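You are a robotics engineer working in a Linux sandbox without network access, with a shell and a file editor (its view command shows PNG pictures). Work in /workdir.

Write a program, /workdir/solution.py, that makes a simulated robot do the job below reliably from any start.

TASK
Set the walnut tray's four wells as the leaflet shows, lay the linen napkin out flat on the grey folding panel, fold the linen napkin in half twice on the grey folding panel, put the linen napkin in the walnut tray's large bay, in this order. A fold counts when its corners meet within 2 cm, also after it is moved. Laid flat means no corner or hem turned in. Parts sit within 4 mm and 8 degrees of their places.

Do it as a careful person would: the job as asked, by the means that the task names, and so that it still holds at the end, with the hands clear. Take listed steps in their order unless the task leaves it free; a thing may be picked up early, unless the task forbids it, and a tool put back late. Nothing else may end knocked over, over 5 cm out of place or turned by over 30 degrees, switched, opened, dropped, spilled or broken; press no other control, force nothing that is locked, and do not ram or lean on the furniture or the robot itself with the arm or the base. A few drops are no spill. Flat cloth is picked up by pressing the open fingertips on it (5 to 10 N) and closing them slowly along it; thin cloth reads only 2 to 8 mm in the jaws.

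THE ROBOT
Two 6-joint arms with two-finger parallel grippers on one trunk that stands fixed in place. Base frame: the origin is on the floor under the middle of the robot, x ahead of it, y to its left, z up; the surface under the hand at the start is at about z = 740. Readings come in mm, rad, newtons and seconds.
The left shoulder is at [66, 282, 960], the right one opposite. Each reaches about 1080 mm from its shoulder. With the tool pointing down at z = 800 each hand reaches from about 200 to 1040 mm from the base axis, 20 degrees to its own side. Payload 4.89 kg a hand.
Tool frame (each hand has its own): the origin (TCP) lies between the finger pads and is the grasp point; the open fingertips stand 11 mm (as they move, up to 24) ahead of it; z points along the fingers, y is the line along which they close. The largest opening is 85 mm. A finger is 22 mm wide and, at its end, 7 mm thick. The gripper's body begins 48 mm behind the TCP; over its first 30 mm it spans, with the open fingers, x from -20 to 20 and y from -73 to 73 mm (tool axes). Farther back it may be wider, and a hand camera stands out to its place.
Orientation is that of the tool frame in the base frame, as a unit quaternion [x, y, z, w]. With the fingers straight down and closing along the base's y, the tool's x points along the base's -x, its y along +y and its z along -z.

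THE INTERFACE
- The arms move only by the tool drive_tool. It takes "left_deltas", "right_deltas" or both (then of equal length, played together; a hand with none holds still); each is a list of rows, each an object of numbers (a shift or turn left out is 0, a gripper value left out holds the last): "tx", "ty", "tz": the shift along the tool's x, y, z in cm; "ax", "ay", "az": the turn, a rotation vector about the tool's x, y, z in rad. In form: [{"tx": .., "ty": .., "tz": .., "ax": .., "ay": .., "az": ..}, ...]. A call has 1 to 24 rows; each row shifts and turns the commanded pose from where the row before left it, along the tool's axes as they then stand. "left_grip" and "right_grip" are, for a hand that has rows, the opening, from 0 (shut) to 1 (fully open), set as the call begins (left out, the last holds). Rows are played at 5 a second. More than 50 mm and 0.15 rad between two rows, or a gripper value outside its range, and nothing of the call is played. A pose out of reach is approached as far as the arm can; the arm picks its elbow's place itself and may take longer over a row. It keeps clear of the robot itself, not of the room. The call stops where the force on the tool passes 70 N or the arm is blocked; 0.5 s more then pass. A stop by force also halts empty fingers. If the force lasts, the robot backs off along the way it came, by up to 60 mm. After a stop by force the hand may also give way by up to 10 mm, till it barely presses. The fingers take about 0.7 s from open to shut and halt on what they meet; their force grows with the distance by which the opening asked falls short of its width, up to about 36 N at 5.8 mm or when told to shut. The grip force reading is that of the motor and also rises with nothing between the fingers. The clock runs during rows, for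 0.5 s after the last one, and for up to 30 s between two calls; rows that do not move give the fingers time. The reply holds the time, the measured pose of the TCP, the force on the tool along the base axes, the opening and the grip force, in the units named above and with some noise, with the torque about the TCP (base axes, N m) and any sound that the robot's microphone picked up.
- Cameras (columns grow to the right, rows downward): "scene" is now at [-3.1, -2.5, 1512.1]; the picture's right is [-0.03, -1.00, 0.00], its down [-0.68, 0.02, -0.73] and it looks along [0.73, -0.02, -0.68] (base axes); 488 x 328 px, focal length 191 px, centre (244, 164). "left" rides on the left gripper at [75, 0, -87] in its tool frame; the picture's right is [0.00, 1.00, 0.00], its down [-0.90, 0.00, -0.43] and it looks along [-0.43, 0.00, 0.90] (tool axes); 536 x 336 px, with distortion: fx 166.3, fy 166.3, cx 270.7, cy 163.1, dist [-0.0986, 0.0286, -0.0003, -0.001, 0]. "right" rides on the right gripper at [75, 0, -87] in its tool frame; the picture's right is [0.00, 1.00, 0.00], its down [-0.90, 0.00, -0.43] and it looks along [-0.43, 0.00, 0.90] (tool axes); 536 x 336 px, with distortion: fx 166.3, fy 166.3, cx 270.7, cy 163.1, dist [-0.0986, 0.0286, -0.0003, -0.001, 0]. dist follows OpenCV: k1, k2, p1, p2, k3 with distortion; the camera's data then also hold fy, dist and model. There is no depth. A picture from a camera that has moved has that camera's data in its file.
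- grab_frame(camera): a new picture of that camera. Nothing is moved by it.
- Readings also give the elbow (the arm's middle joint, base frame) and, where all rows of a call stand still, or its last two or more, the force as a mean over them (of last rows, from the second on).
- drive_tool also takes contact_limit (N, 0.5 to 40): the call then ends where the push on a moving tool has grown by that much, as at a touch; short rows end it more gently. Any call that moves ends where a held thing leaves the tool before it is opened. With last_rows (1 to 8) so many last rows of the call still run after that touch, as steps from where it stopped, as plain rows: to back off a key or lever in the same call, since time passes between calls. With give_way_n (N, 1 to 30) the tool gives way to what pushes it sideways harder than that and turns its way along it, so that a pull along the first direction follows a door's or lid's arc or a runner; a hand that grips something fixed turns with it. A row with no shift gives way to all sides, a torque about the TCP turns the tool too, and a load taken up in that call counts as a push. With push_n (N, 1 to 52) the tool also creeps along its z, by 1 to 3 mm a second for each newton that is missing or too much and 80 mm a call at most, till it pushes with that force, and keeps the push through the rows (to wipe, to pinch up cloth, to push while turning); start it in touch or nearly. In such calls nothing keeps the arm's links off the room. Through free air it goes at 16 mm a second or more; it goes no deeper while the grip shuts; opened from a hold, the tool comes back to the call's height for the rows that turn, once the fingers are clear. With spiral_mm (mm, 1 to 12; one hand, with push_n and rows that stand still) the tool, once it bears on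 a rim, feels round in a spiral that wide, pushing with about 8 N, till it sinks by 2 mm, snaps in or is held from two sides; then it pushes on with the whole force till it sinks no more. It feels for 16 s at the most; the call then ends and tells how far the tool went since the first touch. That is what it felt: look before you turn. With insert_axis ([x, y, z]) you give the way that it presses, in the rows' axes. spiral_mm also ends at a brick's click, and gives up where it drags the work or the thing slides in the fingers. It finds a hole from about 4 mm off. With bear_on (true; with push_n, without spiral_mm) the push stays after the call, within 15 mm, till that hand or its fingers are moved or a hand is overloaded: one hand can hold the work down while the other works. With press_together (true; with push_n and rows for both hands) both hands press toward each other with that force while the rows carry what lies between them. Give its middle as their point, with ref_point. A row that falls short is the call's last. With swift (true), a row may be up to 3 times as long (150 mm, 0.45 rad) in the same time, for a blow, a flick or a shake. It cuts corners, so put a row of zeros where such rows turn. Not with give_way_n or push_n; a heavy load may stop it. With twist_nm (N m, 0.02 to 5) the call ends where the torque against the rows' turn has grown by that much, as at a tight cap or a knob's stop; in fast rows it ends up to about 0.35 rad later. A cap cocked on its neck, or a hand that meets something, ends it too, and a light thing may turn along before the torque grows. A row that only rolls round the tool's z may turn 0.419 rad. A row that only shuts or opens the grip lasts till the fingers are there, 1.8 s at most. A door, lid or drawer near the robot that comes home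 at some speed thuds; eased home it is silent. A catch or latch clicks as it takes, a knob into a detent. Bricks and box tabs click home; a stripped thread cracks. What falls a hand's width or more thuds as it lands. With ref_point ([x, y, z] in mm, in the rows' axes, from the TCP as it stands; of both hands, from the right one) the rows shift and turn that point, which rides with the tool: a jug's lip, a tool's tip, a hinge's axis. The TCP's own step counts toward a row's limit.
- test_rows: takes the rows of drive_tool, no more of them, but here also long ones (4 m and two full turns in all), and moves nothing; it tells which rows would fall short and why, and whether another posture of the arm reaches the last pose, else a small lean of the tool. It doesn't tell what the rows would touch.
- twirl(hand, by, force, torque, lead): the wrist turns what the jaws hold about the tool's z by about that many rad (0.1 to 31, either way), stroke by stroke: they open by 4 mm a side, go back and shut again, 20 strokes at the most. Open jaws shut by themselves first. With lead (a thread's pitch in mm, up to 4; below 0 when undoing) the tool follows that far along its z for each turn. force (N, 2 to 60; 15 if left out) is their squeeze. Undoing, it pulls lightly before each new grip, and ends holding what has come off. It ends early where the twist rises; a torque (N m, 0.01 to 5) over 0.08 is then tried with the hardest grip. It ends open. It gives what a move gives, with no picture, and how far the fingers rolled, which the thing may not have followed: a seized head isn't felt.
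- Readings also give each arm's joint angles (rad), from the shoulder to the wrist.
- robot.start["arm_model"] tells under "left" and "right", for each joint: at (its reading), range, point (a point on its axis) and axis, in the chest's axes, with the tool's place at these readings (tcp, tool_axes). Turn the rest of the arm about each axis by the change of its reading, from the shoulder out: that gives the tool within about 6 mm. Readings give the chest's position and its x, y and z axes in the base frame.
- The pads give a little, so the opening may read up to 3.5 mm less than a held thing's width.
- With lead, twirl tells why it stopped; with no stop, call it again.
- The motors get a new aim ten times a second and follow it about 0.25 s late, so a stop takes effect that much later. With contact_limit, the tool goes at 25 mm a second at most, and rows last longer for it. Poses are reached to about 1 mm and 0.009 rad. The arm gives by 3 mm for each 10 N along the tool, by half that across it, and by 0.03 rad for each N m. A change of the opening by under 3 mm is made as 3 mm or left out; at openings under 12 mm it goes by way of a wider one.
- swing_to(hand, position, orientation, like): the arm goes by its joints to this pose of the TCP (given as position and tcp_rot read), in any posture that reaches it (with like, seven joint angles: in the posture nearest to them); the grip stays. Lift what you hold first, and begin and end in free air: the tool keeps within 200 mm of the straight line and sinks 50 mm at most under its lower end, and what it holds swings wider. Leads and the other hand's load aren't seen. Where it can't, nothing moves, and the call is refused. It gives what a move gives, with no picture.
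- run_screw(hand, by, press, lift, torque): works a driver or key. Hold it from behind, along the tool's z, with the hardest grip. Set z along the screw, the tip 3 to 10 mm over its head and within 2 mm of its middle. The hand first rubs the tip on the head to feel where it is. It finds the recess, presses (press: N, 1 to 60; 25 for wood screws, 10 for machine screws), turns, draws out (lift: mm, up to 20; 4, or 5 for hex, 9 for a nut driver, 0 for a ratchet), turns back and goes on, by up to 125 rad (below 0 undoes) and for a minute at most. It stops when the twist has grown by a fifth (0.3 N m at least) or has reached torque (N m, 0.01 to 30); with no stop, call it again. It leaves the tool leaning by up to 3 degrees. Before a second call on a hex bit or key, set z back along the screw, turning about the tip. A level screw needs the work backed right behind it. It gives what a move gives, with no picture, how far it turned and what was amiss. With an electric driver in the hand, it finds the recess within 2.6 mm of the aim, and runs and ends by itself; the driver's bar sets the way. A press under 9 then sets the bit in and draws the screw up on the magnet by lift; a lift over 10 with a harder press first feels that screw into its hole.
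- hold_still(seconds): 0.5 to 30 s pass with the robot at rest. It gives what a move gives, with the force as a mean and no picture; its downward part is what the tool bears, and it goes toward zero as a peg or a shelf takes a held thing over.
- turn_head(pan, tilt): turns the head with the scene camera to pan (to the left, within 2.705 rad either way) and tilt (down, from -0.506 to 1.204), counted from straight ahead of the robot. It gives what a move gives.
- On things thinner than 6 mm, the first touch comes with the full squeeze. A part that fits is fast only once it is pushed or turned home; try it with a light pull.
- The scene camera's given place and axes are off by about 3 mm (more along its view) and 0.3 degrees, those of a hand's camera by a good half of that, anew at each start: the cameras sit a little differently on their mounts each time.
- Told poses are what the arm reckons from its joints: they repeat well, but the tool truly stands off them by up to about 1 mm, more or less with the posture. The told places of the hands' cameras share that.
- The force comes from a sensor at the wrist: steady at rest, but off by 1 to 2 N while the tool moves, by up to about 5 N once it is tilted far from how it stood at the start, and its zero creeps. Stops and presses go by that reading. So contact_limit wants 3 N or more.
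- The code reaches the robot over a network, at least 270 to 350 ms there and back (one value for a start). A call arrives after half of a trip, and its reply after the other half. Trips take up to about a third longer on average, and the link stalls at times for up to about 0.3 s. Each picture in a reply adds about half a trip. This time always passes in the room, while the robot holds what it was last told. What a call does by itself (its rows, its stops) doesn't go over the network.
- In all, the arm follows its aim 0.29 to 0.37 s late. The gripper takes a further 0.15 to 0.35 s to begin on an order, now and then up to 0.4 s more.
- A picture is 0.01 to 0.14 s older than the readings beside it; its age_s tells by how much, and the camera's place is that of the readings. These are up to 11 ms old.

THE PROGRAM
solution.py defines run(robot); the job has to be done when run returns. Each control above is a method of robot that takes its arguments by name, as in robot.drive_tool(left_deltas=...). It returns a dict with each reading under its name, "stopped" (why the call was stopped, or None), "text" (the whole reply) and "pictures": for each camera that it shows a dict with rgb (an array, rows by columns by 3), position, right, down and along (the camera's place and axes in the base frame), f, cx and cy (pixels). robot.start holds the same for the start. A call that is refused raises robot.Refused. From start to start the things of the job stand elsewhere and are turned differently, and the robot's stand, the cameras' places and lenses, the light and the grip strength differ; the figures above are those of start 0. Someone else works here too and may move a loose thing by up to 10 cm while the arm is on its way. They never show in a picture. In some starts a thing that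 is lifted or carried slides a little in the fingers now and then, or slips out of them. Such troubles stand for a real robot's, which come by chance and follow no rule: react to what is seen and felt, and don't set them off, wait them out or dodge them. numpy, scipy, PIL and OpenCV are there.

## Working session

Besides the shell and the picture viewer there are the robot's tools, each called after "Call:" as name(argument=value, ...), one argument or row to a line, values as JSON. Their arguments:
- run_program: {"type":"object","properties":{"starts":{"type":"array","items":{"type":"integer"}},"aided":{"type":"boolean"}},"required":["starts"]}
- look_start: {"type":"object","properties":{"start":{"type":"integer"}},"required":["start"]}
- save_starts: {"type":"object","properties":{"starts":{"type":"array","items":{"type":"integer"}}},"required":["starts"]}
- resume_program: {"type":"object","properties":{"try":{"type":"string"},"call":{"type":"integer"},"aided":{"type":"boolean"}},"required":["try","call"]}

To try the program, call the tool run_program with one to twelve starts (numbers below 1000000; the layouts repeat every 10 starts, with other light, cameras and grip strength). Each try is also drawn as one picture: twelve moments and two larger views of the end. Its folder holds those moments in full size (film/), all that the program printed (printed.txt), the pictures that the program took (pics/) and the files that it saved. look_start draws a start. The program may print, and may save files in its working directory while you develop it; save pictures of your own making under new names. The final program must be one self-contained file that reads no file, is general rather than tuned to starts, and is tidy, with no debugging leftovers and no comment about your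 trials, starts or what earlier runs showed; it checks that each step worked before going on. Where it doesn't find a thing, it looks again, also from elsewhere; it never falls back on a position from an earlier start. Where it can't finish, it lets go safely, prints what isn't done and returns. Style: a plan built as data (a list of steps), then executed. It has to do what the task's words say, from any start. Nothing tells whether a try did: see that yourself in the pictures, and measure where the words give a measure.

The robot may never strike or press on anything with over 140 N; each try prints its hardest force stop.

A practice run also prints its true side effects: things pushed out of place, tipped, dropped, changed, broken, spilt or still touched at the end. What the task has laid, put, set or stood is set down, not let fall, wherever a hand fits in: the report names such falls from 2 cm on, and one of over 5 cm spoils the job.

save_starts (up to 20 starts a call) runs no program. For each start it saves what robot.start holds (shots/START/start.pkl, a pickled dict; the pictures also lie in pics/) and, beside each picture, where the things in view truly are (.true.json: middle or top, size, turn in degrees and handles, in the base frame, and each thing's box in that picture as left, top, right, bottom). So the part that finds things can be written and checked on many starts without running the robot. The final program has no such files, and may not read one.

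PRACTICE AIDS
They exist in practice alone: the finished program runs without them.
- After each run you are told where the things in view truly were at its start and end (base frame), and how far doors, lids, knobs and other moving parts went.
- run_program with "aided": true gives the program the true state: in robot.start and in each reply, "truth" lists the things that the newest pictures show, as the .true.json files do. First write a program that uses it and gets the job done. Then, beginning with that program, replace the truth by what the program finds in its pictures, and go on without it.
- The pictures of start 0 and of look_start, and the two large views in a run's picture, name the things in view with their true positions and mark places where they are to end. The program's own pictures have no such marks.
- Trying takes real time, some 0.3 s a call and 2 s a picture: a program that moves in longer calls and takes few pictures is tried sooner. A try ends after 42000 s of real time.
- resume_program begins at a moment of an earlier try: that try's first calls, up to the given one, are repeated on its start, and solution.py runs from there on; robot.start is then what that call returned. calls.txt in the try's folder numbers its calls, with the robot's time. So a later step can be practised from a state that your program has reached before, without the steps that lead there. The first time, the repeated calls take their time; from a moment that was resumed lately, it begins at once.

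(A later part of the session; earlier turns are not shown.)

```bash
cd /workdir && for i in 5 6 7 8; do echo "#### m$i"; cat dev/m$i.py; done; cat dev/aid.py dev/wrap.py dev/build.sh dev/b.sh dev/mock.py dev/lg.sh
```

```text
#### m5

EDGE=580.
def fold2m(rig,Q,op,F,pull,lean,bias):
    R0,L0=(Q[0]+Q[1])/2,(Q[2]+Q[3])/2; u=unit(L0-R0); t=heading(u)-90; s=13; R0=R0+bias*toward(t)
    if not pinch(rig,{LEFT:tp(L0-20*u,0,t-90,s),RIGHT:tp(R0+20*u,0,t+90,s)},op,F,0,1): raise Trouble('pinch')
    for k in range(3):
        if rig.opening(RIGHT)<5: break
        p=rig.pose(RIGHT); rig.stay([RIGHT],1,grip=22); rig.move(RIGHT,shifted(p,(4,0))); rig.stay([RIGHT],2,grip=0); rig.move(RIGHT,p,settle=2); log('again',rig.opening(RIGHT))
    snap(rig,'c0',[RIGHT]); L,R=(tips(rig,h)[:2] for h in HANDS); w=gap(L,R)+pull; m=(L+R)/2; h=155-(op-20)/2
    at=lambda x,H,f=0:{LEFT:tp((x,m[1]+w/2),H,-90,s,-f*lean),RIGHT:tp((x,m[1]-w/2),H,90,s,-f*lean)}
    rig.follow([at(m[0],25),at(m[0],h+28),at(540,h+28)],step=18,settle=6); rel(rig,'hang')
    rig.follow([at(775+x,H,f) for x,H,f in((-225,h+14,0),(-120,h-26,.1),(-70,h-75,.5),(-25,20,1),(0,7,1))],step=14)
    release(rig,HANDS,20)
def slide(rig,p,d,F=7):
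    P=tp(p,0,0); rig.travel({RIGHT:raised(P,40)},grip=0,clear=810); rig.move(RIGHT,raised(P,14),step=12); rig.stay([RIGHT],6,push_n=F)
    rig.move(RIGHT,shifted(rig.pose(RIGHT),d),step=10,push_n=F); rig.move(RIGHT,raised(rig.pose(RIGHT),40),step=15)
def free(xy,H,yaw,side,fwd):
    ax=tp(xy,H,yaw,side,fwd).axes; return Pose(point(np.array(xy,float),TABLE+H)-24*ax[:,2],ax)
def edge_grip(rig,poses):
    back={h:Pose(p.at-60*unit(point(p.axes[:,2],0.)),p.axes) for h,p in poses.items()}
    rig.travel(back,grip=85,clear=850); rig.follow([poses],step=15,contact_limit=10); snap(rig,'e%d'%len(poses),list(poses))
    rig.stay(list(poses),2,grip=0); rig.stay(list(poses),1); log('edge',[rig.opening(h) for h in poses],[rig.force(h) for h in poses])
def fold2s(rig,Q,turn):
    near=(Q[1]+Q[2])/2; slide(rig,near+(95,8),(EDGE-36-Q[1][0],0)); C=state(rig,'slid'); s=13
    yr=C[1:3,1].mean()+20; yl=Q[2][1]-22; bite=EDGE-6-(C[1][0]+C[2][0])/2+2
    at=lambda x,H,f,dy=0:{LEFT:free((x,yl+dy),H,-90,s,f),RIGHT:free((x,yr+dy),H,90,s,f)}
    edge_grip(rig,at(EDGE-6,4,60))
    rig.follow([at(*p) for p in((578,30,55),(605,110,35),(660,230,15),(660,320,0),(565,310,0))],step=22,settle=8); state(rig,'hang')
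    rig.follow([at(*p) for p in((576,288,0),(676,256,0),(736,193,5),*turn)],step=16,settle=2); snap(rig,'c1',[RIGHT]); C=state(rig,'half')
    e=(C[0]+C[3])/2; dy=e[1]-(yr-20); x=e[0]+bite
    rig.follow([at(x+51,75,40,dy),at(x+13,34,50,dy)],step=12); C=state(rig,'over'); e=(C[0]+C[3])/2; dy=e[1]-(yr-20); x=e[0]+bite
    rig.follow([at(x,17,50,dy)],step=10); rel(rig,'down'); log('bite',bite)
    release(rig,HANDS,16)
def transfer4(rig,Q,kind):
    t=TRUTH['walnut tray']; tray=Tray(*t['centre'][:2],t['yaw']); bay=tray.place(Tray.BAY_MIDDLE)
    go=wrapped(min((tray.turn+180*k for k in range(2)),key=lambda a:abs(wrapped(a+120))))
    C=nap(rig); slide(rig,(Q[1]+Q[2])/2+(105,0),(EDGE-40-C[:,0].min(),0)); C=rel(rig,'slid'); yc=C[:,1].mean()
    if kind=='diag':
        yaw,side,x,y=-90,-45,EDGE-10,yc+28; go-=45; ramp=((-170,215,0),(-150,190,0),(-60,148,0),(-5,95,.3),(42,40,1),(66,16,1))
    else:
        yaw,side,x,y=-90,0,EDGE-4,yc+55; ramp=((-160,175,0),(-140,150,0),(-45,110,.1),(-5,68,.5),(30,30,1),(46,15,1))
    edge_grip(rig,{RIGHT:free((x,y),6,yaw,side,60)}); rel(rig,'gripped'); H0=ramp[0][1]+7
    rig.move(RIGHT,free((x+3,y),30,yaw,side,55),free((x+20,y+20*(side!=0)),100,yaw,side*.6,35),free((x+60,y+50*(side!=0)),H0,yaw,0,0),step=18,settle=3); snap(rig,'d1',[RIGHT]); rel(rig,'hang')
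    d=toward(go); y1=go+90; P=lambda xy,H,f=0: tp(xy,H-5,y1,0,-f*42,go)
    rig.move(RIGHT,P(bay+ramp[0][0]*d,H0),step=25,settle=4); REF[0]=toward(go+45*(side!=0))
    rig.move(RIGHT,*[P(bay+u*d,H+7,f) for u,H,f in ramp[1:]],step=14); rel(rig,'down'); release(rig,[RIGHT],18)
    return bay
def stretch(rig,by):
    C=nap(rig); u=unit(C[1]-C[3]); P={LEFT:leaning(LEFT,C[3]+40*u,0,-30),RIGHT:leaning(RIGHT,C[1]-50*u,0,60)}
    rig.travel({h:raised(p,40) for h,p in P.items()},grip=0); rig.follow([{h:raised(p,10) for h,p in P.items()}]); rig.stay(HANDS,6,push_n=14)
    rig.follow([{LEFT:shifted(rig.pose(LEFT),-by*u),RIGHT:shifted(rig.pose(RIGHT),by*u)}],step=2,push_n=14,settle=5); state(rig,'taut'); log(rig.force(RIGHT))
    rig.follow([{h:raised(rig.pose(h),50) for h in HANDS}],step=20); state(rig,'stretched')
def run(robot):
    rig=Rig(robot); py=TRUTH['grey folding panel']['top'][1]; y=py+25; V=variant()//10; L=variant()%10==4
    fetch(rig,35); take_corners(rig,y); lay(rig,y,9); topview(rig,'a3',(785,y)); yk=min(py+198,15)
    if V%6==0: stretch(rig,[6,14][L]); topview(rig,'a4',(785,y))
    fold1x(rig,nap(rig),yk,bias=0); Q=topview(rig,'b4',(790,yk-75))
    if V%2==0: fold2m(rig,Q,60,16,4,30,[4,7][L])
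    else: fold2s(rig,Q,[((821,103,15),(769,108,30)),((790,138,15),(760,120,30))][L])
    Q=topview(rig,'c4',(720,yk-75),130,1000); rel(rig,'FOLD'); rig.rest(LEFT)
    bay=transfer4(rig,Q,['diag','diag','mid'][V%3]); Q=topview(rig,'d4',bay,130,1000); rel(rig,'TRAY')
#### m6

def cloth_outline(view,near,within,z=TABLE+3.):
    near=np.array(near,float); ch=Chart(view,near-within,near+within,z,1.0); core=ch.largest(ch.orange&~ch.wood,9.)
    if ch.area(core)<5000: return near+circle((0,0),100.,200)
    rgb=np.nan_to_num(sample(view,point(ch.xy,z))); d=rgb[...,0]-rgb[...,2]
    m=ch.largest((d>.47*np.median(d[core]))&ndimage.binary_dilation(core,iterations=6),3.)
    return ch.xy[m&~ndimage.binary_erosion(m)]
def tips4(pts,t0=0):
    t=cv2.minAreaRect(pts.astype(np.float32))[2]; t=(t-t0+45)%90-45+t0
    return np.array([pts[np.argsort(pts@toward(t+a))[-3:]].mean(0) for a in(-45,-135,135,45)])
def lines4(pts,Q):
    L=[]
    for a,b in zip(Q,np.roll(Q,-1,0)):
        u=unit(b-a); s=(pts-a)@u/gap(a,b); k=(s>.1)&(s<.9)&(abs((pts-a)@across(u))<18)
        if k.sum()<5: L.append((a,u)); continue
        f=cv2.fitLine(pts[k].astype(np.float32),cv2.DIST_HUBER,0,.01,.01).ravel(); L.append((f[2:],f[:2]))
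    X=lambda p,q:p[0]+p[1]*((q[0]-p[0])@across(q[1]))/(p[1]@across(q[1]))
    return np.array([X(L[i-1],L[i]) for i in range(4)])
def topview(rig,tag,c,half=190,z=1060,t0=0):
    rig.follow([{h:at_height(rig.pose(h),max(840,rig.pose(h).at[2])) for h in HANDS}],step=30)
    rig.travel({LEFT:Pose(np.array([600,330,930.]),tool_axes(0)),RIGHT:vantage(RIGHT,np.array(c)-(.1*(z-740),0),z,0)},grip=85,clear=840)
    v=rig.view(RIGHT); im=top(v,c[0]-half,c[0]+half,c[1]-half,c[1]+half,742,half/190)[...,::-1].copy()
    C=state(rig,tag)
    for i,p in enumerate(C): cv2.circle(im,(int((c[1]+half-p[1])*190/half),int((c[0]+half-p[0])*190/half)),2,[(0,0,255),(0,255,0),(255,0,0),(255,255,255)][i],-1)
    cv2.imwrite(f'v_{tag}_top.png',im)
    pts=cloth_outline(v,c,220); Q=tips4(pts,t0); Ln=lines4(pts,Q); log('   seen',str(Q.round().astype(int).tolist()).replace(' ',''),'lines',str(Ln.round().astype(int).tolist()).replace(' ','')); return Q,Ln
def iron(rig,Q,F,secs):
    u=unit(Q[2]-Q[1]); inn=-across(u); t=heading(inn)
    for s in(10,30):
        P={LEFT:tp(Q[2]-s*u+12*inn,0,t),RIGHT:tp(Q[1]+s*u+12*inn,0,t)}
        rig.travel({h:raised(p,25) for h,p in P.items()},grip=6,clear=790); rig.follow([{h:raised(p,5) for h,p in P.items()}],step=8); rig.stay(HANDS,int(5*secs),push_n=F)
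        rig.follow([{h:raised(p,25) for h,p in P.items()}]); state(rig,'iron')
def square(rig,Q,gain):
    d=gap(Q[0],Q[2])-gap(Q[1],Q[3]); a,b=(Q[3],Q[1]) if d>0 else (Q[2],Q[0]); by=2+gain*abs(d); u=unit(b-a); log('square',d,by)
    P={LEFT:leaning(LEFT,a+45*u,0,-30),RIGHT:leaning(RIGHT,b-45*u,0,60)}
    rig.travel({h:raised(p,40) for h,p in P.items()},grip=0); rig.follow([{h:raised(p,10) for h,p in P.items()}]); rig.stay(HANDS,6,push_n=12)
    rig.follow([{LEFT:shifted(rig.pose(LEFT),-by*u),RIGHT:shifted(rig.pose(RIGHT),by*u)}],step=2,push_n=12,settle=3)
    rig.follow([{h:raised(rig.pose(h),50) for h in HANDS}],step=20)
def fold2m(rig,Q,op,F,pull,lean):
    R0,L0=(Q[0]+Q[1])/2,(Q[2]+Q[3])/2; u=unit(L0-R0); t=heading(u)-90; s=13; C=nap(rig); log('mid',R0,L0,'outer',C[0,0]-153.5,'inner',C[3,0]-153.5)
    if not pinch(rig,{LEFT:tp(L0-20*u,0,t-90,s),RIGHT:tp(R0+20*u,0,t+90,s)},op,F,0,1): raise Trouble('pinch')
    snap(rig,'c0',[RIGHT]); L,R=(tips(rig,h)[:2] for h in HANDS); w=gap(L,R)+pull; m=(L+R)/2; h=155-(op-20)/2
    at=lambda x,H,f=0:{LEFT:tp((x,m[1]+w/2),H,-90,s,-f*lean),RIGHT:tp((x,m[1]-w/2),H,90,s,-f*lean)}
    rig.follow([at(m[0],25),at(m[0],h+28),at(540,h+28)],step=18,settle=6); rel(rig,'hang')
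    rig.follow([at(775+x,H,f) for x,H,f in((-225,h+14,0),(-120,h-26,.1),(-70,h-75,.5),(-25,20,1),(0,7,1))],step=14)
    release(rig,HANDS,20)
def transfer5(rig,table,Q,kind,bite):
    tray=table.tray; bay=tray.place(Tray.BAY_MIDDLE); go=wrapped(min((tray.turn+180*k for k in range(2)),key=lambda a:abs(wrapped(a+120))))
    m=Q.mean(0); C=nap(rig); ys=-70.
    if kind=='diag': lead=C.mean(0); go-=45; ramp=((-160,215,0),(-145,190,0),(-60,148,0),(-5,95,.3),(42,40,1),(66,16,1))
    else: lead=(Q[1]+Q[2])/2; ramp=((-150,165,0),(-135,140,0),(-45,105,.1),(-5,66,.5),(28,30,1),(44,15,1))
    turn=wrapped(180-heading(lead-m)); r=gap(lead,m); op=60; drop=finger_length(op)-24
    P=lambda xy,yaw,H=0: raised(tp(xy,H,yaw),drop)
    sh=free((EDGE-1,ys),17,-90,0,90)
    rig.travel({RIGHT:Pose(sh.at+(-40,0,110),tp((0,0),0,-90,0,45).axes)},grip=40,clear=850); rig.move(RIGHT,shifted(sh,(-30,0))); rig.move(RIGHT,sh,step=10,contact_limit=6); log('shelf',rig.pose(RIGHT).at-sh.at)
    rig.travel({LEFT:P(m,-turn,45)},grip=op,clear=850); rig.move(LEFT,P(m,-turn,14),step=12); rig.stay([LEFT],6,push_n=8); H=rig.pose(LEFT).at[2]-P(m,0).at[2]
    rig.move(LEFT,P((EDGE+r+6,ys),0,H),step=8,push_n=8,settle=2); rel(rig,'turned'); C=nap(rig); e=(C.mean(0) if kind=='diag' else np.array([C[:,0].mean(),ys])); log('lead',e,H)
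    rig.move(LEFT,shifted(rig.pose(LEFT),np.array([EDGE-3-bite,ys])-e),step=6,push_n=8,settle=1); rig.move(LEFT,raised(rig.pose(LEFT),60),step=20); rel(rig,'slid'); snap(rig,'e1')
    rig.stay([RIGHT],2,grip=0); log('edge',rig.opening(RIGHT)); rig.rest(LEFT); rel(rig,'gripped'); H0=ramp[0][1]+7; x=EDGE
    rig.move(RIGHT,free((x+3,ys),50,-90,0,70),free((x+25,ys),115,-90,0,35),free((x+70,ys),H0,-90,0,0),step=18,settle=3); snap(rig,'d1',[RIGHT]); rel(rig,'hang')
    d=toward(go); y1=go+90; T=lambda xy,H,f=0: tp(xy,H-5,y1,0,-f*45,go)
    rig.move(RIGHT,T(bay+ramp[0][0]*d,H0),step=25,settle=4); REF[0]=toward(go+45*(kind=='diag'))
    rig.move(RIGHT,*[T(bay+u*d,H+7,f) for u,H,f in ramp[1:]],step=14); rel(rig,'down'); release(rig,[RIGHT],18)
    return bay
def run(robot):
    rig=Rig(robot); table=Table(rig); survey(table); py=TRUTH['grey folding panel']['top'][1]; y=py+25; V=variant()//10; L=variant()%10==4
    fetch(rig,35); take_corners(rig,y); lay(rig,y,9); Q,_=topview(rig,'a3',(785,y)); yk=min(py+198,15)
    if V%3: iron(rig,Q,*[None,(12,1.2),(25,4.6)][V%3]); Q,_=topview(rig,'a4',(785,y))
    for k in range(2):
        if abs(gap(Q[0],Q[2])-gap(Q[1],Q[3]))>5: square(rig,Q,.5); Q,Ln=topview(rig,'a5',(785,y))
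    fold1x(rig,nap(rig),yk,bias=0); Q,Ln=topview(rig,'b4',(790,yk-75))
    fold2m(rig,Ln,60,16,4,30); Q,Ln=topview(rig,'c4',(720,yk-75),130,1000); rel(rig,'FOLD'); rig.rest(LEFT)
    bay=transfer5(rig,table,Ln,'mid' if L and V%2 else 'diag',30); topview(rig,'d4',bay,130,1000); rel(rig,'TRAY')
#### m7

def iron(rig,Q,F=12,secs=1.2):
    u=unit(Q[2]-Q[1]); inn=-across(u); t=heading(inn)
    for s in(20,):
        P={LEFT:tp(Q[2]-s*u+12*inn,0,t-90),RIGHT:tp(Q[1]+s*u+12*inn,0,t+90)}
        rig.travel({h:raised(p,40) for h,p in P.items()},grip=10,clear=850); rig.follow([{h:raised(p,5) for h,p in P.items()}],step=10); rig.stay(HANDS,int(5*secs),push_n=F)
        rig.follow([{h:raised(p,25) for h,p in P.items()}])
def fold2m(rig,Q,ir,il,sr,sl,op,F,pull=4,lean=30):
    R0,L0=(Q[0]+Q[1])/2,(Q[2]+Q[3])/2; u=unit(L0-R0); t=heading(u)-90; C=nap(rig); log('mid',R0,L0,'outer',C[0,0]-156,'inner',C[3,0]-156,'var',ir,il,sr,sl,op,F)
    if not pinch(rig,{LEFT:tp(L0-il*u,0,t-90,sl),RIGHT:tp(R0+ir*u,0,t+90,sr)},op,F,0,1): raise Trouble('pinch')
    snap(rig,'c0',[RIGHT]); L,R=(tips(rig,h)[:2] for h in HANDS); w=gap(L,R)+pull; m=(L+R)/2; h=155-(op-20)/2
    at=lambda x,H,f=0:{LEFT:tp((x,m[1]+w/2),H,-90,sl,-f*lean),RIGHT:tp((x,m[1]-w/2),H,90,sr,-f*lean)}
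    rig.follow([at(m[0],25),at(m[0],h+28),at(540,h+28)],step=18,settle=6); rel(rig,'hang')
    rig.follow([at(775+x,H,f) for x,H,f in((-225,h+14,0),(-120,h-26,.1),(-70,h-75,.5),(-25,20,1),(0,7,1))],step=14)
    release(rig,HANDS,20)
def run(robot):
    rig=Rig(robot); table=Table(rig); survey(table); py=TRUTH['grey folding panel']['top'][1]; y=py+25; V=variant()//10; L=variant()%10==4
    fetch(rig,35); take_corners(rig,y); lay(rig,y,9); Q,_=topview(rig,'a3',(785,y)); yk=min(py+198,15)
    iron(rig,Q); Q,_=topview(rig,'a4',(785,y))
    square(rig,Q,.46); Q,Ln=topview(rig,'a5',(785,y))
    fold1x(rig,nap(rig),yk,bias=0); Q,Ln=topview(rig,'b4',(790,yk-75))
    fold2m(rig,Ln,*[(30,18,14,14,60,16),(22,20,2,24,60,16),(30,20,2,26,60,16),(36,18,16,16,60,16),(24,20,7,20,56,19),(26,20,2,25,68,13)][V%6]); Q,Ln=topview(rig,'c4',(720,yk-75),130,1000); rel(rig,'FOLD')
#### m8

def topview(rig,tag,c,half=190,z=1060,t0=0):
    rig.follow([{h:at_height(rig.pose(h),max(840,rig.pose(h).at[2])) for h in HANDS}],step=30)
    rig.travel({LEFT:Pose(np.array([600,330,930.]),tool_axes(0)),RIGHT:vantage(RIGHT,np.array([min(c[0]-.1*(z-740),c[0]-half+.4*(z-740)),c[1]]),z,0)},grip=85,clear=840)
    v=rig.view(RIGHT); im=top(v,c[0]-half,c[0]+half,c[1]-half,c[1]+half,742,half/190)[...,::-1].copy()
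    C=state(rig,tag)
    for i,p in enumerate(C): cv2.circle(im,(int((c[1]+half-p[1])*190/half),int((c[0]+half-p[0])*190/half)),2,[(0,0,255),(0,255,0),(255,0,0),(255,255,255)][i],-1)
    cv2.imwrite(f'v_{tag}_top.png',im)
    pts=cloth_outline(v,c,220); Q=tips4(pts,t0); Ln=lines4(pts,Q); log('   seen',str(Q.round().astype(int).tolist()).replace(' ',''),'lines',str(Ln.round().astype(int).tolist()).replace(' ','')); return Q,Ln
def hem_grasp(rig,Ln,sl,bite,f=72):
    u=unit(Ln[2]-Ln[1]); inn=-across(u); near=(Ln[1]+Ln[2])/2; w=gap(Ln[1],Ln[2]); ym=near[1]; yr,yl=ym-w/2+16,ym+w/2-18; s=11; op=70; X=EDGE-4
    P=lambda xy,yaw,H=0: raised(tp(xy,H,yaw),finger_length(op)-24)
    at=lambda x,H,f,dy=0:{LEFT:free((x-(sl>15)*2*math.sin(math.radians(f)),yl+dy),H,-90,sl,f),RIGHT:free((x,yr+dy),H,90,s,f)}
    rig.rest(RIGHT); p=near+74*inn; t=heading(inn)
    rig.travel({LEFT:P(p,t,45)},grip=op,clear=850); rig.move(LEFT,P(p,t,10),step=12); rig.stay([LEFT],6,push_n=8); H=rig.pose(LEFT).at[2]-P(p,0).at[2]
    rig.move(LEFT,P((X-bite-2+74,ym),0,H),step=7,push_n=8,settle=1); rig.move(LEFT,raised(rig.pose(LEFT),70),step=20); state(rig,'slid')
    rig.travel(at(X-35,90,45),grip=60,clear=850); rig.follow([at(X-32,6,f)]); snap(rig,'e0',[LEFT]); G=at(X,6,f)
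    rig.follow([G],step=10,contact_limit=6); log('scoop',[rig.pose(h).at-p.at for h,p in G.items()]); snap(rig,'e1')
    rig.stay(HANDS,2,grip=0); log('edge',rig.opening(LEFT),rig.opening(RIGHT)); C=state(rig,'gripped'); snap(rig,'e2',[RIGHT])
    if min(rig.opening(h) for h in HANDS)<.6: raise Trouble('scoop')
    return at,yr,X-C[1:3,0].mean()
def fold2k(rig,at,yr,bite):
    rig.follow([at(*p) for p in((580,50,60),(590,110,35),(595,150,10),(640,140,-5),(700,90,-20))],step=16,settle=2); snap(rig,'c1',[RIGHT]); C=state(rig,'half')
    e=(C[0]+C[3])/2; dy=e[1]+2-(yr-16); x=e[0]-bite
    rig.follow([at(x-17,42,-30,dy)],step=10); C=state(rig,'over'); e=(C[0]+C[3])/2; dy=e[1]+2-(yr-16); x=e[0]-bite
    rig.follow([at(x,16,-33,dy)],step=8); REF[0]=np.array([1.,0]); rel(rig,'down'); log('bite',bite,'off',[tips(rig,h) for h in HANDS],x); snap(rig,'c2',[RIGHT])
    release(rig,HANDS,16)
def fold2s(rig,at,yr,bite):
    rig.follow([at(*p) for p in((580,50,60),(605,115,35),(660,230,15),(660,325,0),(565,315,0))],step=22,settle=8); state(rig,'hang')
    rig.follow([at(*p) for p in((576,293,0),(676,260,0),(736,196,5),(790,140,15),(760,120,30))],step=16,settle=2); snap(rig,'c1',[RIGHT]); C=state(rig,'half')
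    e=(C[0]+C[3])/2; dy=e[1]+2-(yr-16); x=e[0]+bite
    rig.follow([at(x+51,75,40,dy),at(x+15,36,55,dy)],step=12); C=state(rig,'over'); e=(C[0]+C[3])/2; dy=e[1]+2-(yr-16); x=e[0]+bite
    rig.follow([at(x,16,55,dy)],step=10); rel(rig,'down'); log('bite',bite); snap(rig,'c2',[RIGHT])
    release(rig,HANDS,16)
def run(robot):
    rig=Rig(robot); table=Table(rig); survey(table); py=TRUTH['grey folding panel']['top'][1]; y=py+25; V=variant()//10; L=variant()%10==4
    fetch(rig,35); take_corners(rig,y); lay(rig,y,9); Q,_=topview(rig,'a3',(785,y)); yk=min(py+198,15)
    iron(rig,Q); Q,_=topview(rig,'a4',(785,y))
    square(rig,Q,.46); Q,Ln=topview(rig,'a5',(785,y))
    fold1x(rig,nap(rig),yk,bias=0); Q,Ln=topview(rig,'b4',(790,yk-75))
    g=hem_grasp(rig,Ln,[22,11][V%2],[20,15][L])
    (fold2k if V%2==0 else fold2s)(rig,*g); Q,Ln=topview(rig,'c4',(720,yk-75),130,1000); rel(rig,'FOLD'); rig.rest(LEFT)
    bay=transfer5(rig,table,Ln,'diag',30); topview(rig,'d4',bay,130,1000); rel(rig,'TRAY')
def transfer5(rig,table,Q,kind,bite):
    tray=table.tray; bay=tray.place(Tray.BAY_MIDDLE); go=wrapped(min((tray.turn+180*k for k in range(2)),key=lambda a:abs(wrapped(a+120))))
    m=Q.mean(0); C=nap(rig)
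    if max(gap(a,b) for a in C for b in C)>60: raise Trouble('bad fold')
    ys=-55.
    if kind=='diag': lead=C.mean(0); go-=45; ramp=((-160,215,0),(-145,190,0),(-60,148,0),(-5,95,.3),(42,40,1),(66,16,1))
    else: lead=(Q[1]+Q[2])/2; ramp=((-150,165,0),(-135,140,0),(-45,105,.1),(-5,66,.5),(28,30,1),(44,15,1))
    turn=wrapped(180-heading(lead-m)); r=gap(lead,m); op=60; drop=finger_length(op)-24
    P=lambda xy,yaw,H=0: raised(tp(xy,H,yaw),drop)
    sh=free((EDGE-1,ys),17,-90,0,90)
    rig.travel({RIGHT:Pose(sh.at+(-40,0,110),tp((0,0),0,-90,0,45).axes)},grip=40,clear=850); rig.move(RIGHT,shifted(sh,(-30,0))); rig.move(RIGHT,sh,step=10,contact_limit=6); log('shelf',rig.pose(RIGHT).at-sh.at)
    rig.travel({LEFT:P(m,-turn,45)},grip=op,clear=850); rig.move(LEFT,P(m,-turn,14),step=12); rig.stay([LEFT],6,push_n=8); H=rig.pose(LEFT).at[2]-P(m,0).at[2]
    rig.move(LEFT,P((EDGE+r+6,ys),0,H),step=8,push_n=8,settle=2); rel(rig,'turned'); C=nap(rig); e=(C.mean(0) if kind=='diag' else np.array([C[:,0].mean(),ys])); log('lead',e,H)
    rig.move(LEFT,shifted(rig.pose(LEFT),np.array([EDGE-3-bite,ys])-e),step=6,push_n=8,settle=1); rig.move(LEFT,raised(rig.pose(LEFT),60),step=20); rel(rig,'slid'); snap(rig,'e1')
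    rig.stay([RIGHT],2,grip=0); log('edge',rig.opening(RIGHT)); rig.rest(LEFT); rel(rig,'gripped'); H0=ramp[0][1]+7; x=EDGE
    rig.move(RIGHT,free((x+3,ys),50,-90,0,70),free((x+25,ys),115,-90,0,35),free((x+70,ys),H0,-90,0,0),step=18,settle=3); snap(rig,'d1',[RIGHT]); rel(rig,'hang')
    d=toward(go); y1=go+90; T=lambda xy,H,f=0: tp(xy,H-5,y1,0,-f*45,go)
    rig.move(RIGHT,T(bay+ramp[0][0]*d,H0),step=25,settle=4); REF[0]=toward(go+45*(kind=='diag'))
    rig.move(RIGHT,*[T(bay+u*d,H+7,f) for u,H,f in ramp[1:]],step=14); rel(rig,'down'); release(rig,[RIGHT],18)
    return bay


# ---------------------------------------------------------------- dev helpers
import pickle,sys,traceback
SHOTS=[]; TRUTH={}; LOG=[]
def _take(T):
    T=T.get('things') if isinstance(T,dict) else T
    for t in T or []: TRUTH[t['name']]=t
def _picture(self,camera):
    r=self.robot.grab_frame(camera=camera); _take(r.get('truth'))
    f=sys._getframe(1); names=[]
    while f and len(names)<4: names.append(f.f_code.co_name); f=f.f_back
    tag=[n for n in names if n not in('view','look_down','<genexpr>','<listcomp>','<dictcomp>','w')][0]
    SHOTS.append(dict(tag=tag,t=self.readings['clock'],cam=camera,pic=r['pictures'][camera],truth=dict(TRUTH),pose=tuple(self.pose(camera)) if camera!='scene' else None,err=self.mount_error.get(camera)))
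    log(f'   pic#{len(SHOTS)-1}',camera,tag)
    return r['pictures'][camera]
Rig.picture=_picture
def fmt(x):
    if isinstance(x,Dessert): return x.name[:4]
    if isinstance(x,(float,np.floating)): return f'{x:.1f}'
    if isinstance(x,(tuple,list,np.ndarray)): return '('+' '.join(fmt(y) for y in x)+')' if len(x)<9 else '..'
    if isinstance(x,dict): return '{'+' '.join(f'{k}:{fmt(v)}' for k,v in x.items())+'}'
    return str(x) if isinstance(x,(str,int,bool,np.bool_,np.integer,type(None))) else ''
RIG=[]
def log(*a): LOG.append((f"{RIG[0].readings['clock']:.0f} " if RIG else '')+' '.join(fmt(x) for x in a))
_init=Rig.__init__
def _i(self,robot): _init(self,robot); RIG[:]=[self]; _take(robot.start.get('truth'))
Rig.__init__=_i
_play=Rig._play
def _p(self,rows,grip,how):
    s=_play(self,rows,grip,how)
    if s and not('contact_limit' in how and 'left the tool' not in s and 'block' not in s): log('   STOP',s[:90])
    return s
Rig._play=_p
def traced(*names):
    G=globals()
    for n in names:
        def mk(f,n):
            def w(*a,**k):
                r=f(*a,**k); rd=RIG[0].readings
                log(n,*[x for x in a if isinstance(x,(str,Dessert))],'->',r,*([(rd['left_opening'],rd['left_gripper_force'],rd['right_opening'],rd['right_gripper_force'])] if n in('pick_up','pinch') else []))
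                return r
            return w
        if n in G: G[n]=mk(G[n],n)
def dump():
    pickle.dump(SHOTS,open('shots.pkl','wb')); open('log.txt','w').write('\n'.join(LOG)+'\n')
def layout():
    return {92:0,-48:1,147:2,-165:3,103:4,164:5,-95:6,-41:7,109:8,113:9}[int(round(TRUTH['walnut tray']['yaw']))]
def top(v,x0,x1,y0,y1,z=740,res=1.):
    X,Y=np.meshgrid(np.arange(x1,x0,-res),np.arange(y1,y0,-res),indexing='ij')
    uv=v.pixels(np.stack([X,Y,X*0+z],-1)).astype(np.float32)
    return cv2.remap(v.rgb,uv[...,0],uv[...,1],cv2.INTER_CUBIC).clip(0,255).astype(np.uint8)

traced('sight','pick_up','set_down','offset_from_well','tray_aside','best_rim_hold','mount_error','find_tray','pinch')
_ts=Table.tray_stands
def _t(self,view):
    r=_ts(self,view); t=self.tray.fitted(view); log('tray_stands',r,round(gap(t,self.tray),1),f'{t.outline_fit(view,3.):.2f}'); return r
Table.tray_stands=_t
_carry=carry
def carry(table,held,*a,**k):
    r=_carry(table,held,*a,**k); log('carry',r is not None,table.rig.opening(held.hand),table.rig.squeeze(held.hand)); return r
_run=run
def run(robot):
    try: _run(robot)
    except Exception: print(traceback.format_exc()[-500:])
    finally: dump()
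#!/bin/bash
# dev build: sources + logging wrappers (+ optional experiment file that redefines things)
cd /workdir; { cat src/a_core.py src/b_see.py src/c_serve.py; [ -f src/d_napkin.py ] && cat src/d_napkin.py; cat src/e_main.py dev/aid.py "$@" dev/wrap.py; } > solution.py; python3 -c "import solution"
#!/bin/bash
# build with all experiment libs up to m$1
cd /workdir; dev/build.sh $(for i in $(seq 0 $1); do echo dev/m$i.py; done)
"""kinematic mock: python3 dev/mock.py [layouts]; catches python errors, reach problems"""
import sys,pickle,json,glob,os,copy,numpy as np,runpy
from scipy.spatial.transform import Rotation as Rot
class Refused(Exception): pass
class Mock:
    Refused=Refused
    def __init__(s,n,G):
        s.G=G; s.start=pickle.load(open(f'/workdir/shots/{n}/start.pkl','rb'))
        s.T=json.load(open(glob.glob(f'/workdir/shots/{n}/pics/*scene*.true.json')[0]))['things']; s.start['truth']=s.T
        s.st={k:v for k,v in s.start.items() if k not in('pictures',)}; s.t=0; s.n=0; s.warn=set()
    def drive_tool(s,**a):
        json.dumps(a); s.n+=1; L=set()
        for h in('left','right'):
            if h+'_deltas' not in a: continue
            rows=a[h+'_deltas']; assert 1<=len(rows)<=24; L.add(len(rows))
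            p=np.array(s.st[h+'_position']); R=Rot.from_quat(s.st[h+'_tcp_rot']).as_matrix()
            for r in rows:
                d=np.array([r.get(k,0) for k in('tx','ty','tz')])*10; w=np.array([r.get(k,0) for k in('ax','ay','az')])
                assert np.linalg.norm(d)<=50.01 and np.linalg.norm(w)<=.1501,(d,w)
                p=p+R@d; R=R@Rot.from_rotvec(w).as_matrix()
                sp=s.G['posture'](h,s.G['Pose'](p,R))
                if (sp[0]>811 or abs(sp[1])>173) and s.n not in s.warn: s.warn.add(s.n); print('  !!reach call',s.n,h,np.round(p),np.round(sp))
            s.st[h+'_position']=list(p); s.st[h+'_tcp_rot']=list(Rot.from_matrix(R).as_quat())
            hd=s.__dict__.setdefault('held',{})
            if h in hd and a.get(h+'_grip',0)*85>hd[h]['size'][0]+4: hd.pop(h)
            if h in hd: hd[h]['centre'][:2]=[float(x) for x in p[:2]]; hd[h]['tilt']=0
            elif h+'_grip' in a and p[2]<830:
                for t in s.T:
                    if 'size' in t and 'centre' in t and t['size'][0]<60 and np.hypot(*(p[:2]-t['centre'][:2]))<10 and a[h+'_grip']*85<t['size'][0]: hd[h]=t
            if h+'_grip' in a: assert 0<=a[h+'_grip']<=1; s.st[h+'_opening']=max(a[h+'_grip']*85,2)
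        assert len(L)==1; s.t+=L.pop()*.2+.85; s.st['clock']=s.t
        return dict(s.st)
    def grab_frame(s,camera):
        s.t+=.5; return dict(pictures={camera:s.start['pictures'][camera]},truth=copy.deepcopy(s.T),stopped=None)
    def __getattr__(s,k): return lambda **a: dict(s.st)
if __name__=='__main__':
    D='/workdir/tmp/m_start'+os.environ.get('V','0'); os.makedirs(D,exist_ok=True); G=runpy.run_path(os.environ.get('S','/workdir/solution.py')); os.chdir(D)
    import io,contextlib
    for n in [int(x) for x in sys.argv[1:]] or range(10):
        m=Mock(n,G); f=io.StringIO()
        with contextlib.redirect_stdout(f): G['run'](m)
        print(n,'calls',m.n,'t',round(m.t),*[l for l in f.getvalue().split('\n') if 'Error' in l or 'line' in l or ('!!' in l and 'V' not in os.environ)][:4])
#!/bin/bash
# lg.sh run pattern starts...
r=$1; p=$2; shift 2
for s in "$@"; do echo == $s; grep -v 'pic#\|pinch ->\|quad\| start \|UNREACH' /workdir/runs/${r}_start$s/log.txt | sed 's/ moved.*//' | grep -E "$p" | cut -c1-130; done
```

```bash
cd /workdir; ls runs | tail -50
```

```text
030_start400
030_start404
030_start410
030_start414
031_start420
031_start424
031_start430
031_start434
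031_start440
031_start444
031_start450
031_start454
031_start460
031_start464
031_start470
031_start474
032_start480
032_start484
032_start490
032_start494
032_start500
032_start504
032_start510
032_start514
032_start520
032_start524
032_start530
032_start534
033_start540
033_start544
033_start550
033_start554
033_start560
033_start564
033_start570
033_start574
033_start580
033_start584
033_start590
033_start594
034_start540
034_start544
035_start600
035_start604
035_start610
035_start614
035_start620
035_start624
035_start630
035_start634
```

```bash
cd /workdir && dev/lg.sh 035 '.' 600 620 | cut -c1-170; ls runs/035_start600 | head -50
```

```text
== 600
7 find_tray -> (812.1 -428.9 91.8)
17 mount_error -> (-2.0 -0.2 -0.2)
35 press 0.8 dragged (-0.5 0.4 0.1) (0.2 1.6 7.7)
36 slid [[983,105,741],[891,-36,741],[826,273,741],[989,355,741]] 0.68 770.0 d [168, 316, 182, 250, 230, 403]
52 pinch 36 7 (1.6) dz (-0.2) (0.8)
55 pulled [[957,-106,741],[879,-234,756],[787,51,741],[957,142,741]] 0.66 770.0 d [151, 300, 193, 248, 231, 384]
65 pinch 36 7 (2.1) dz (-0.4) (0.9)
65 w0 272.0 15.4
73 hang [[883,-253,813],[898,-223,1092],[900,74,1083],[898,49,795]] 0.12 1097.0 d [281, 297, 289, 303, 424, 403]
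77 hang [[1004,-255,780],[1004,-225,1058],[1010,73,1049],[1018,49,765]] 0.11 1063.0 d [280, 298, 285, 305, 424, 401]
93 a3 [[935,-248,744],[635,-232,741],[630,72,741],[937,58,741]] 0.95 755.0 d [300, 304, 307, 306, 442, 419]
93    seen [[932,-247],[637,-235],[633,71],[933,54]] lines [[934,-246],[644,-240],[624,72],[934,61]]
108 a4 [[936,-247,744],[632,-237,741],[626,72,741],[937,58,741]] 0.96 751.0 d [304, 309, 311, 305, 445, 424]
108    seen [[933,-246],[634,-234],[629,70],[933,54]] lines [[935,-245],[636,-242],[627,72],[933,61]]
108 square 23.6 12.9
126 a5 [[937,-243,744],[627,-246,741],[632,68,741],[942,62,741]] 0.97 746.0 d [310, 314, 310, 305, 436, 441]
126    seen [[935,-242],[629,-244],[634,66],[937,60]] lines [[933,-239],[625,-248],[633,65],[938,65]]
142 pinch 56 9 (2.9 2.3) dz (-3.9 -3.5) (0.7 0.7) drawn [[4,25],[2,26],[1,-28],[4,-25]] 766.0
163 b4 [[949,-132,744],[636,-130,746],[638,-129,745],[951,-126,741]] 0.51 752.0 d [313, 2, 313, 7, 311, 315]
163    seen [[945,-131],[635,-130],[634,25],[947,20]] lines [[945,-131],[635,-134],[636,25],[950,21]]
179    STOP stopped in row 3 (left hand): the held thing left the tool; the commanded pose is now the 
180 slid [[869,-133,744],[557,-131,734],[559,-128,735],[871,-127,741]] 0.50 751.0 d [312, 4, 312, 7, 310, 314]
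189 scoop ((-0.2 -0.1 0.5) (0.3 0.0 0.0))
192 edge 2.1 2.1
192 gripped [[869,-133,744],[556,-129,753],[563,-129,750],[871,-127,741]] 0.50 754.0 d [313, 8, 308, 7, 306, 315]
200 half [[804,-134,744],[707,-129,848],[705,-129,844],[806,-129,741]] 0.28 848.0 d [142, 4, 144, 6, 141, 146]
204 over [[804,-134,744],[781,-124,799],[778,-123,795],[806,-129,741]] 0.26 799.0 d [60, 5, 61, 6, 58, 63]
207 down DABC out/side/z [[2,-5,3],[-2,4,33],[-5,5,29],[4,0,1]] top 33.0 max 33 2d 12
207 bite 16.5 off ((788.1 13.1 755.7) (788.9 -114.1 756.4)) 788.5
216 c4 [[804,-134,742],[817,-124,747],[811,-124,746],[806,-129,741]] 0.26 761.0 d [17, 6, 9, 5, 13, 13]
216    seen [[816,-123],[663,-135],[654,26],[807,31]] lines [[816,-134],[660,-131],[652,24],[808,31]]
216 FOLD DABC out/side/z [[-3,-5,2],[10,5,7],[4,5,6],[-1,0,1]] top 21.0 max 17 2d 16
227 shelf (0.0 -0.6 0.2)
240 turned DABC out/side/z [[-2,5,2],[-4,-11,8],[1,-5,5],[0,0,1]] top 21.0 max 17 2d 16
240 lead (587.8 -57.8) 1.7
245 slid DABC out/side/z [[-2,5,-1],[-4,-12,4],[1,-6,3],[1,0,-2]] top 20.0 max 18 2d 17
248 edge 3.1
253 gripped DABC out/side/z [[-2,6,17],[-5,-12,17],[1,-6,18],[0,0,17]] top 22.0 max 18 2d 18
258 hang DABC out/side/z [[0,6,250],[1,-12,252],[1,-6,246],[0,1,251]] top 252.0 max 18 2d 18
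270 down DABC out/side/z [[-3,-5,43],[10,8,45],[2,5,42],[1,0,43]] top 45.0 max 18 2d 18
277 d4 [[701,-493,749],[713,-505,755],[711,-494,751],[703,-498,748]] 0.27 768.0 d [18, 12, 9, 5, 10, 14]
277    seen [[872,-490],[705,-502],[695,-347],[862,-338]] lines [[873,-496],[698,-509],[698,-342],[857,-334]]
277 TRAY DABC out/side/z [[-2,-4,9],[10,8,15],[-1,6,11],[3,-2,8]] top 28.0 max 18 2d 17
== 620
9 find_tray -> (811.3 -430.4 91.8)
18 mount_error -> (-2.5 1.0 0.4)
37 press 0.6 dragged (-0.1 1.4 0.5) (1.6 1.5 6.7)
38 slid [[985,107,741],[890,-36,741],[826,273,741],[983,356,741]] 0.68 769.0 d [172, 316, 178, 249, 230, 403]
55 pinch 36 7 (1.6) dz (0.4) (1.5)
58 pulled [[960,-103,741],[878,-235,748],[799,61,741],[966,143,741]] 0.66 770.0 d [156, 306, 186, 246, 230, 388]
72 pinch 36 7 (3.1) dz (-0.4) (0.9)
72 w0 277.6 12.5
80 hang [[893,-246,799],[900,-225,1084],[900,73,1082],[887,55,794]] 0.10 1093.0 d [286, 298, 289, 301, 426, 403]
84 hang [[1001,-246,765],[1009,-224,1051],[1010,72,1050],[1005,56,761]] 0.10 1060.0 d [287, 296, 289, 302, 427, 403]
101 a3 [[938,-243,744],[641,-233,741],[631,73,741],[937,63,741]] 0.95 752.0 d [297, 306, 306, 306, 441, 419]
101    seen [[933,-242],[643,-233],[635,74],[932,60]] lines [[937,-241],[640,-237],[623,72],[932,68]]
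115 a4 [[938,-244,744],[633,-234,741],[627,73,741],[937,63,741]] 0.96 749.0 d [305, 307, 310, 307, 444, 425]
115    seen [[933,-241],[636,-231],[630,72],[932,60]] lines [[937,-240],[638,-238],[624,72],[933,67]]
115 square 20.3 11.3
132 a5 [[941,-240,744],[630,-242,741],[631,73,741],[943,68,741]] 0.98 747.0 d [311, 315, 312, 308, 441, 441]
132    seen [[932,-237],[632,-238],[634,71],[938,66]] lines [[937,-236],[629,-242],[631,70],[940,72]]
148 pinch 56 9 (3.1 1.9) dz (-4.0 -3.1) (0.9 1.3) drawn [[3,27],[3,27],[1,-28],[4,-27]] 767.0
167 b4 [[952,-131,744],[641,-133,746],[641,-133,745],[953,-126,741]] 0.50 751.0 d [311, 1, 312, 6, 311, 312]
167    seen [[950,-128],[642,-132],[635,22],[951,23]] lines [[948,-129],[641,-135],[636,24],[954,24]]
184 slid [[865,-141,744],[564,-133,721],[564,-133,720],[866,-136,741]] 0.49 749.0 d [302, 1, 303, 6, 302, 303]
193 scoop ((-0.5 -0.3 -0.3) (0.0 0.2 -0.2))
196 edge 2.9 1.9
196 gripped [[864,-142,744],[574,-131,746],[579,-128,742],[865,-136,741]] 0.48 754.0 d [290, 7, 286, 7, 285, 291]
204 half [[795,-150,744],[700,-130,834],[615,4,748],[796,-145,741]] 0.30 843.0 d [132, 180, 235, 6, 237, 134]
208 over [[795,-150,744],[781,-142,785],[675,-12,769],[796,-145,741]] 0.24 794.0 d [44, 168, 182, 6, 185, 47]
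210 down DABC out/side/z [[39,-47,5],[35,-38,29],[-78,88,29],[40,-42,1]] top 37.0 max 180 2d 179
210 bite -0.5 off ((787.3 -3.5 769.1) (789.3 -128.6 765.8)) 796.0
219 c4 [[796,-150,743],[805,-143,755],[678,-16,768],[796,-145,741]] 0.26 775.0 d [17, 180, 177, 5, 180, 17]
219    seen [[805,-141],[657,-141],[665,22],[806,8]] lines [[808,-150],[652,-138],[663,20],[825,8]]
219 FOLD DABC out/side/z [[39,-46,3],[48,-39,15],[-79,88,28],[39,-41,1]] top 35.0 max 180 2d 180
calls.txt
film
film.png
log.txt
pics
printed.txt
shots.pkl
solution.py
v_a0_left.png
v_a1_left.png
v_a1_right.png
v_a3_top.png
v_a4_top.png
v_a5_top.png
v_b4_top.png
v_c1_right.png
v_c2_right.png
v_c4_top.png
v_d1_right.png
v_d4_top.png
v_e0_left.png
v_e1_left.png
v_e1_right.png
v_e2_right.png
```

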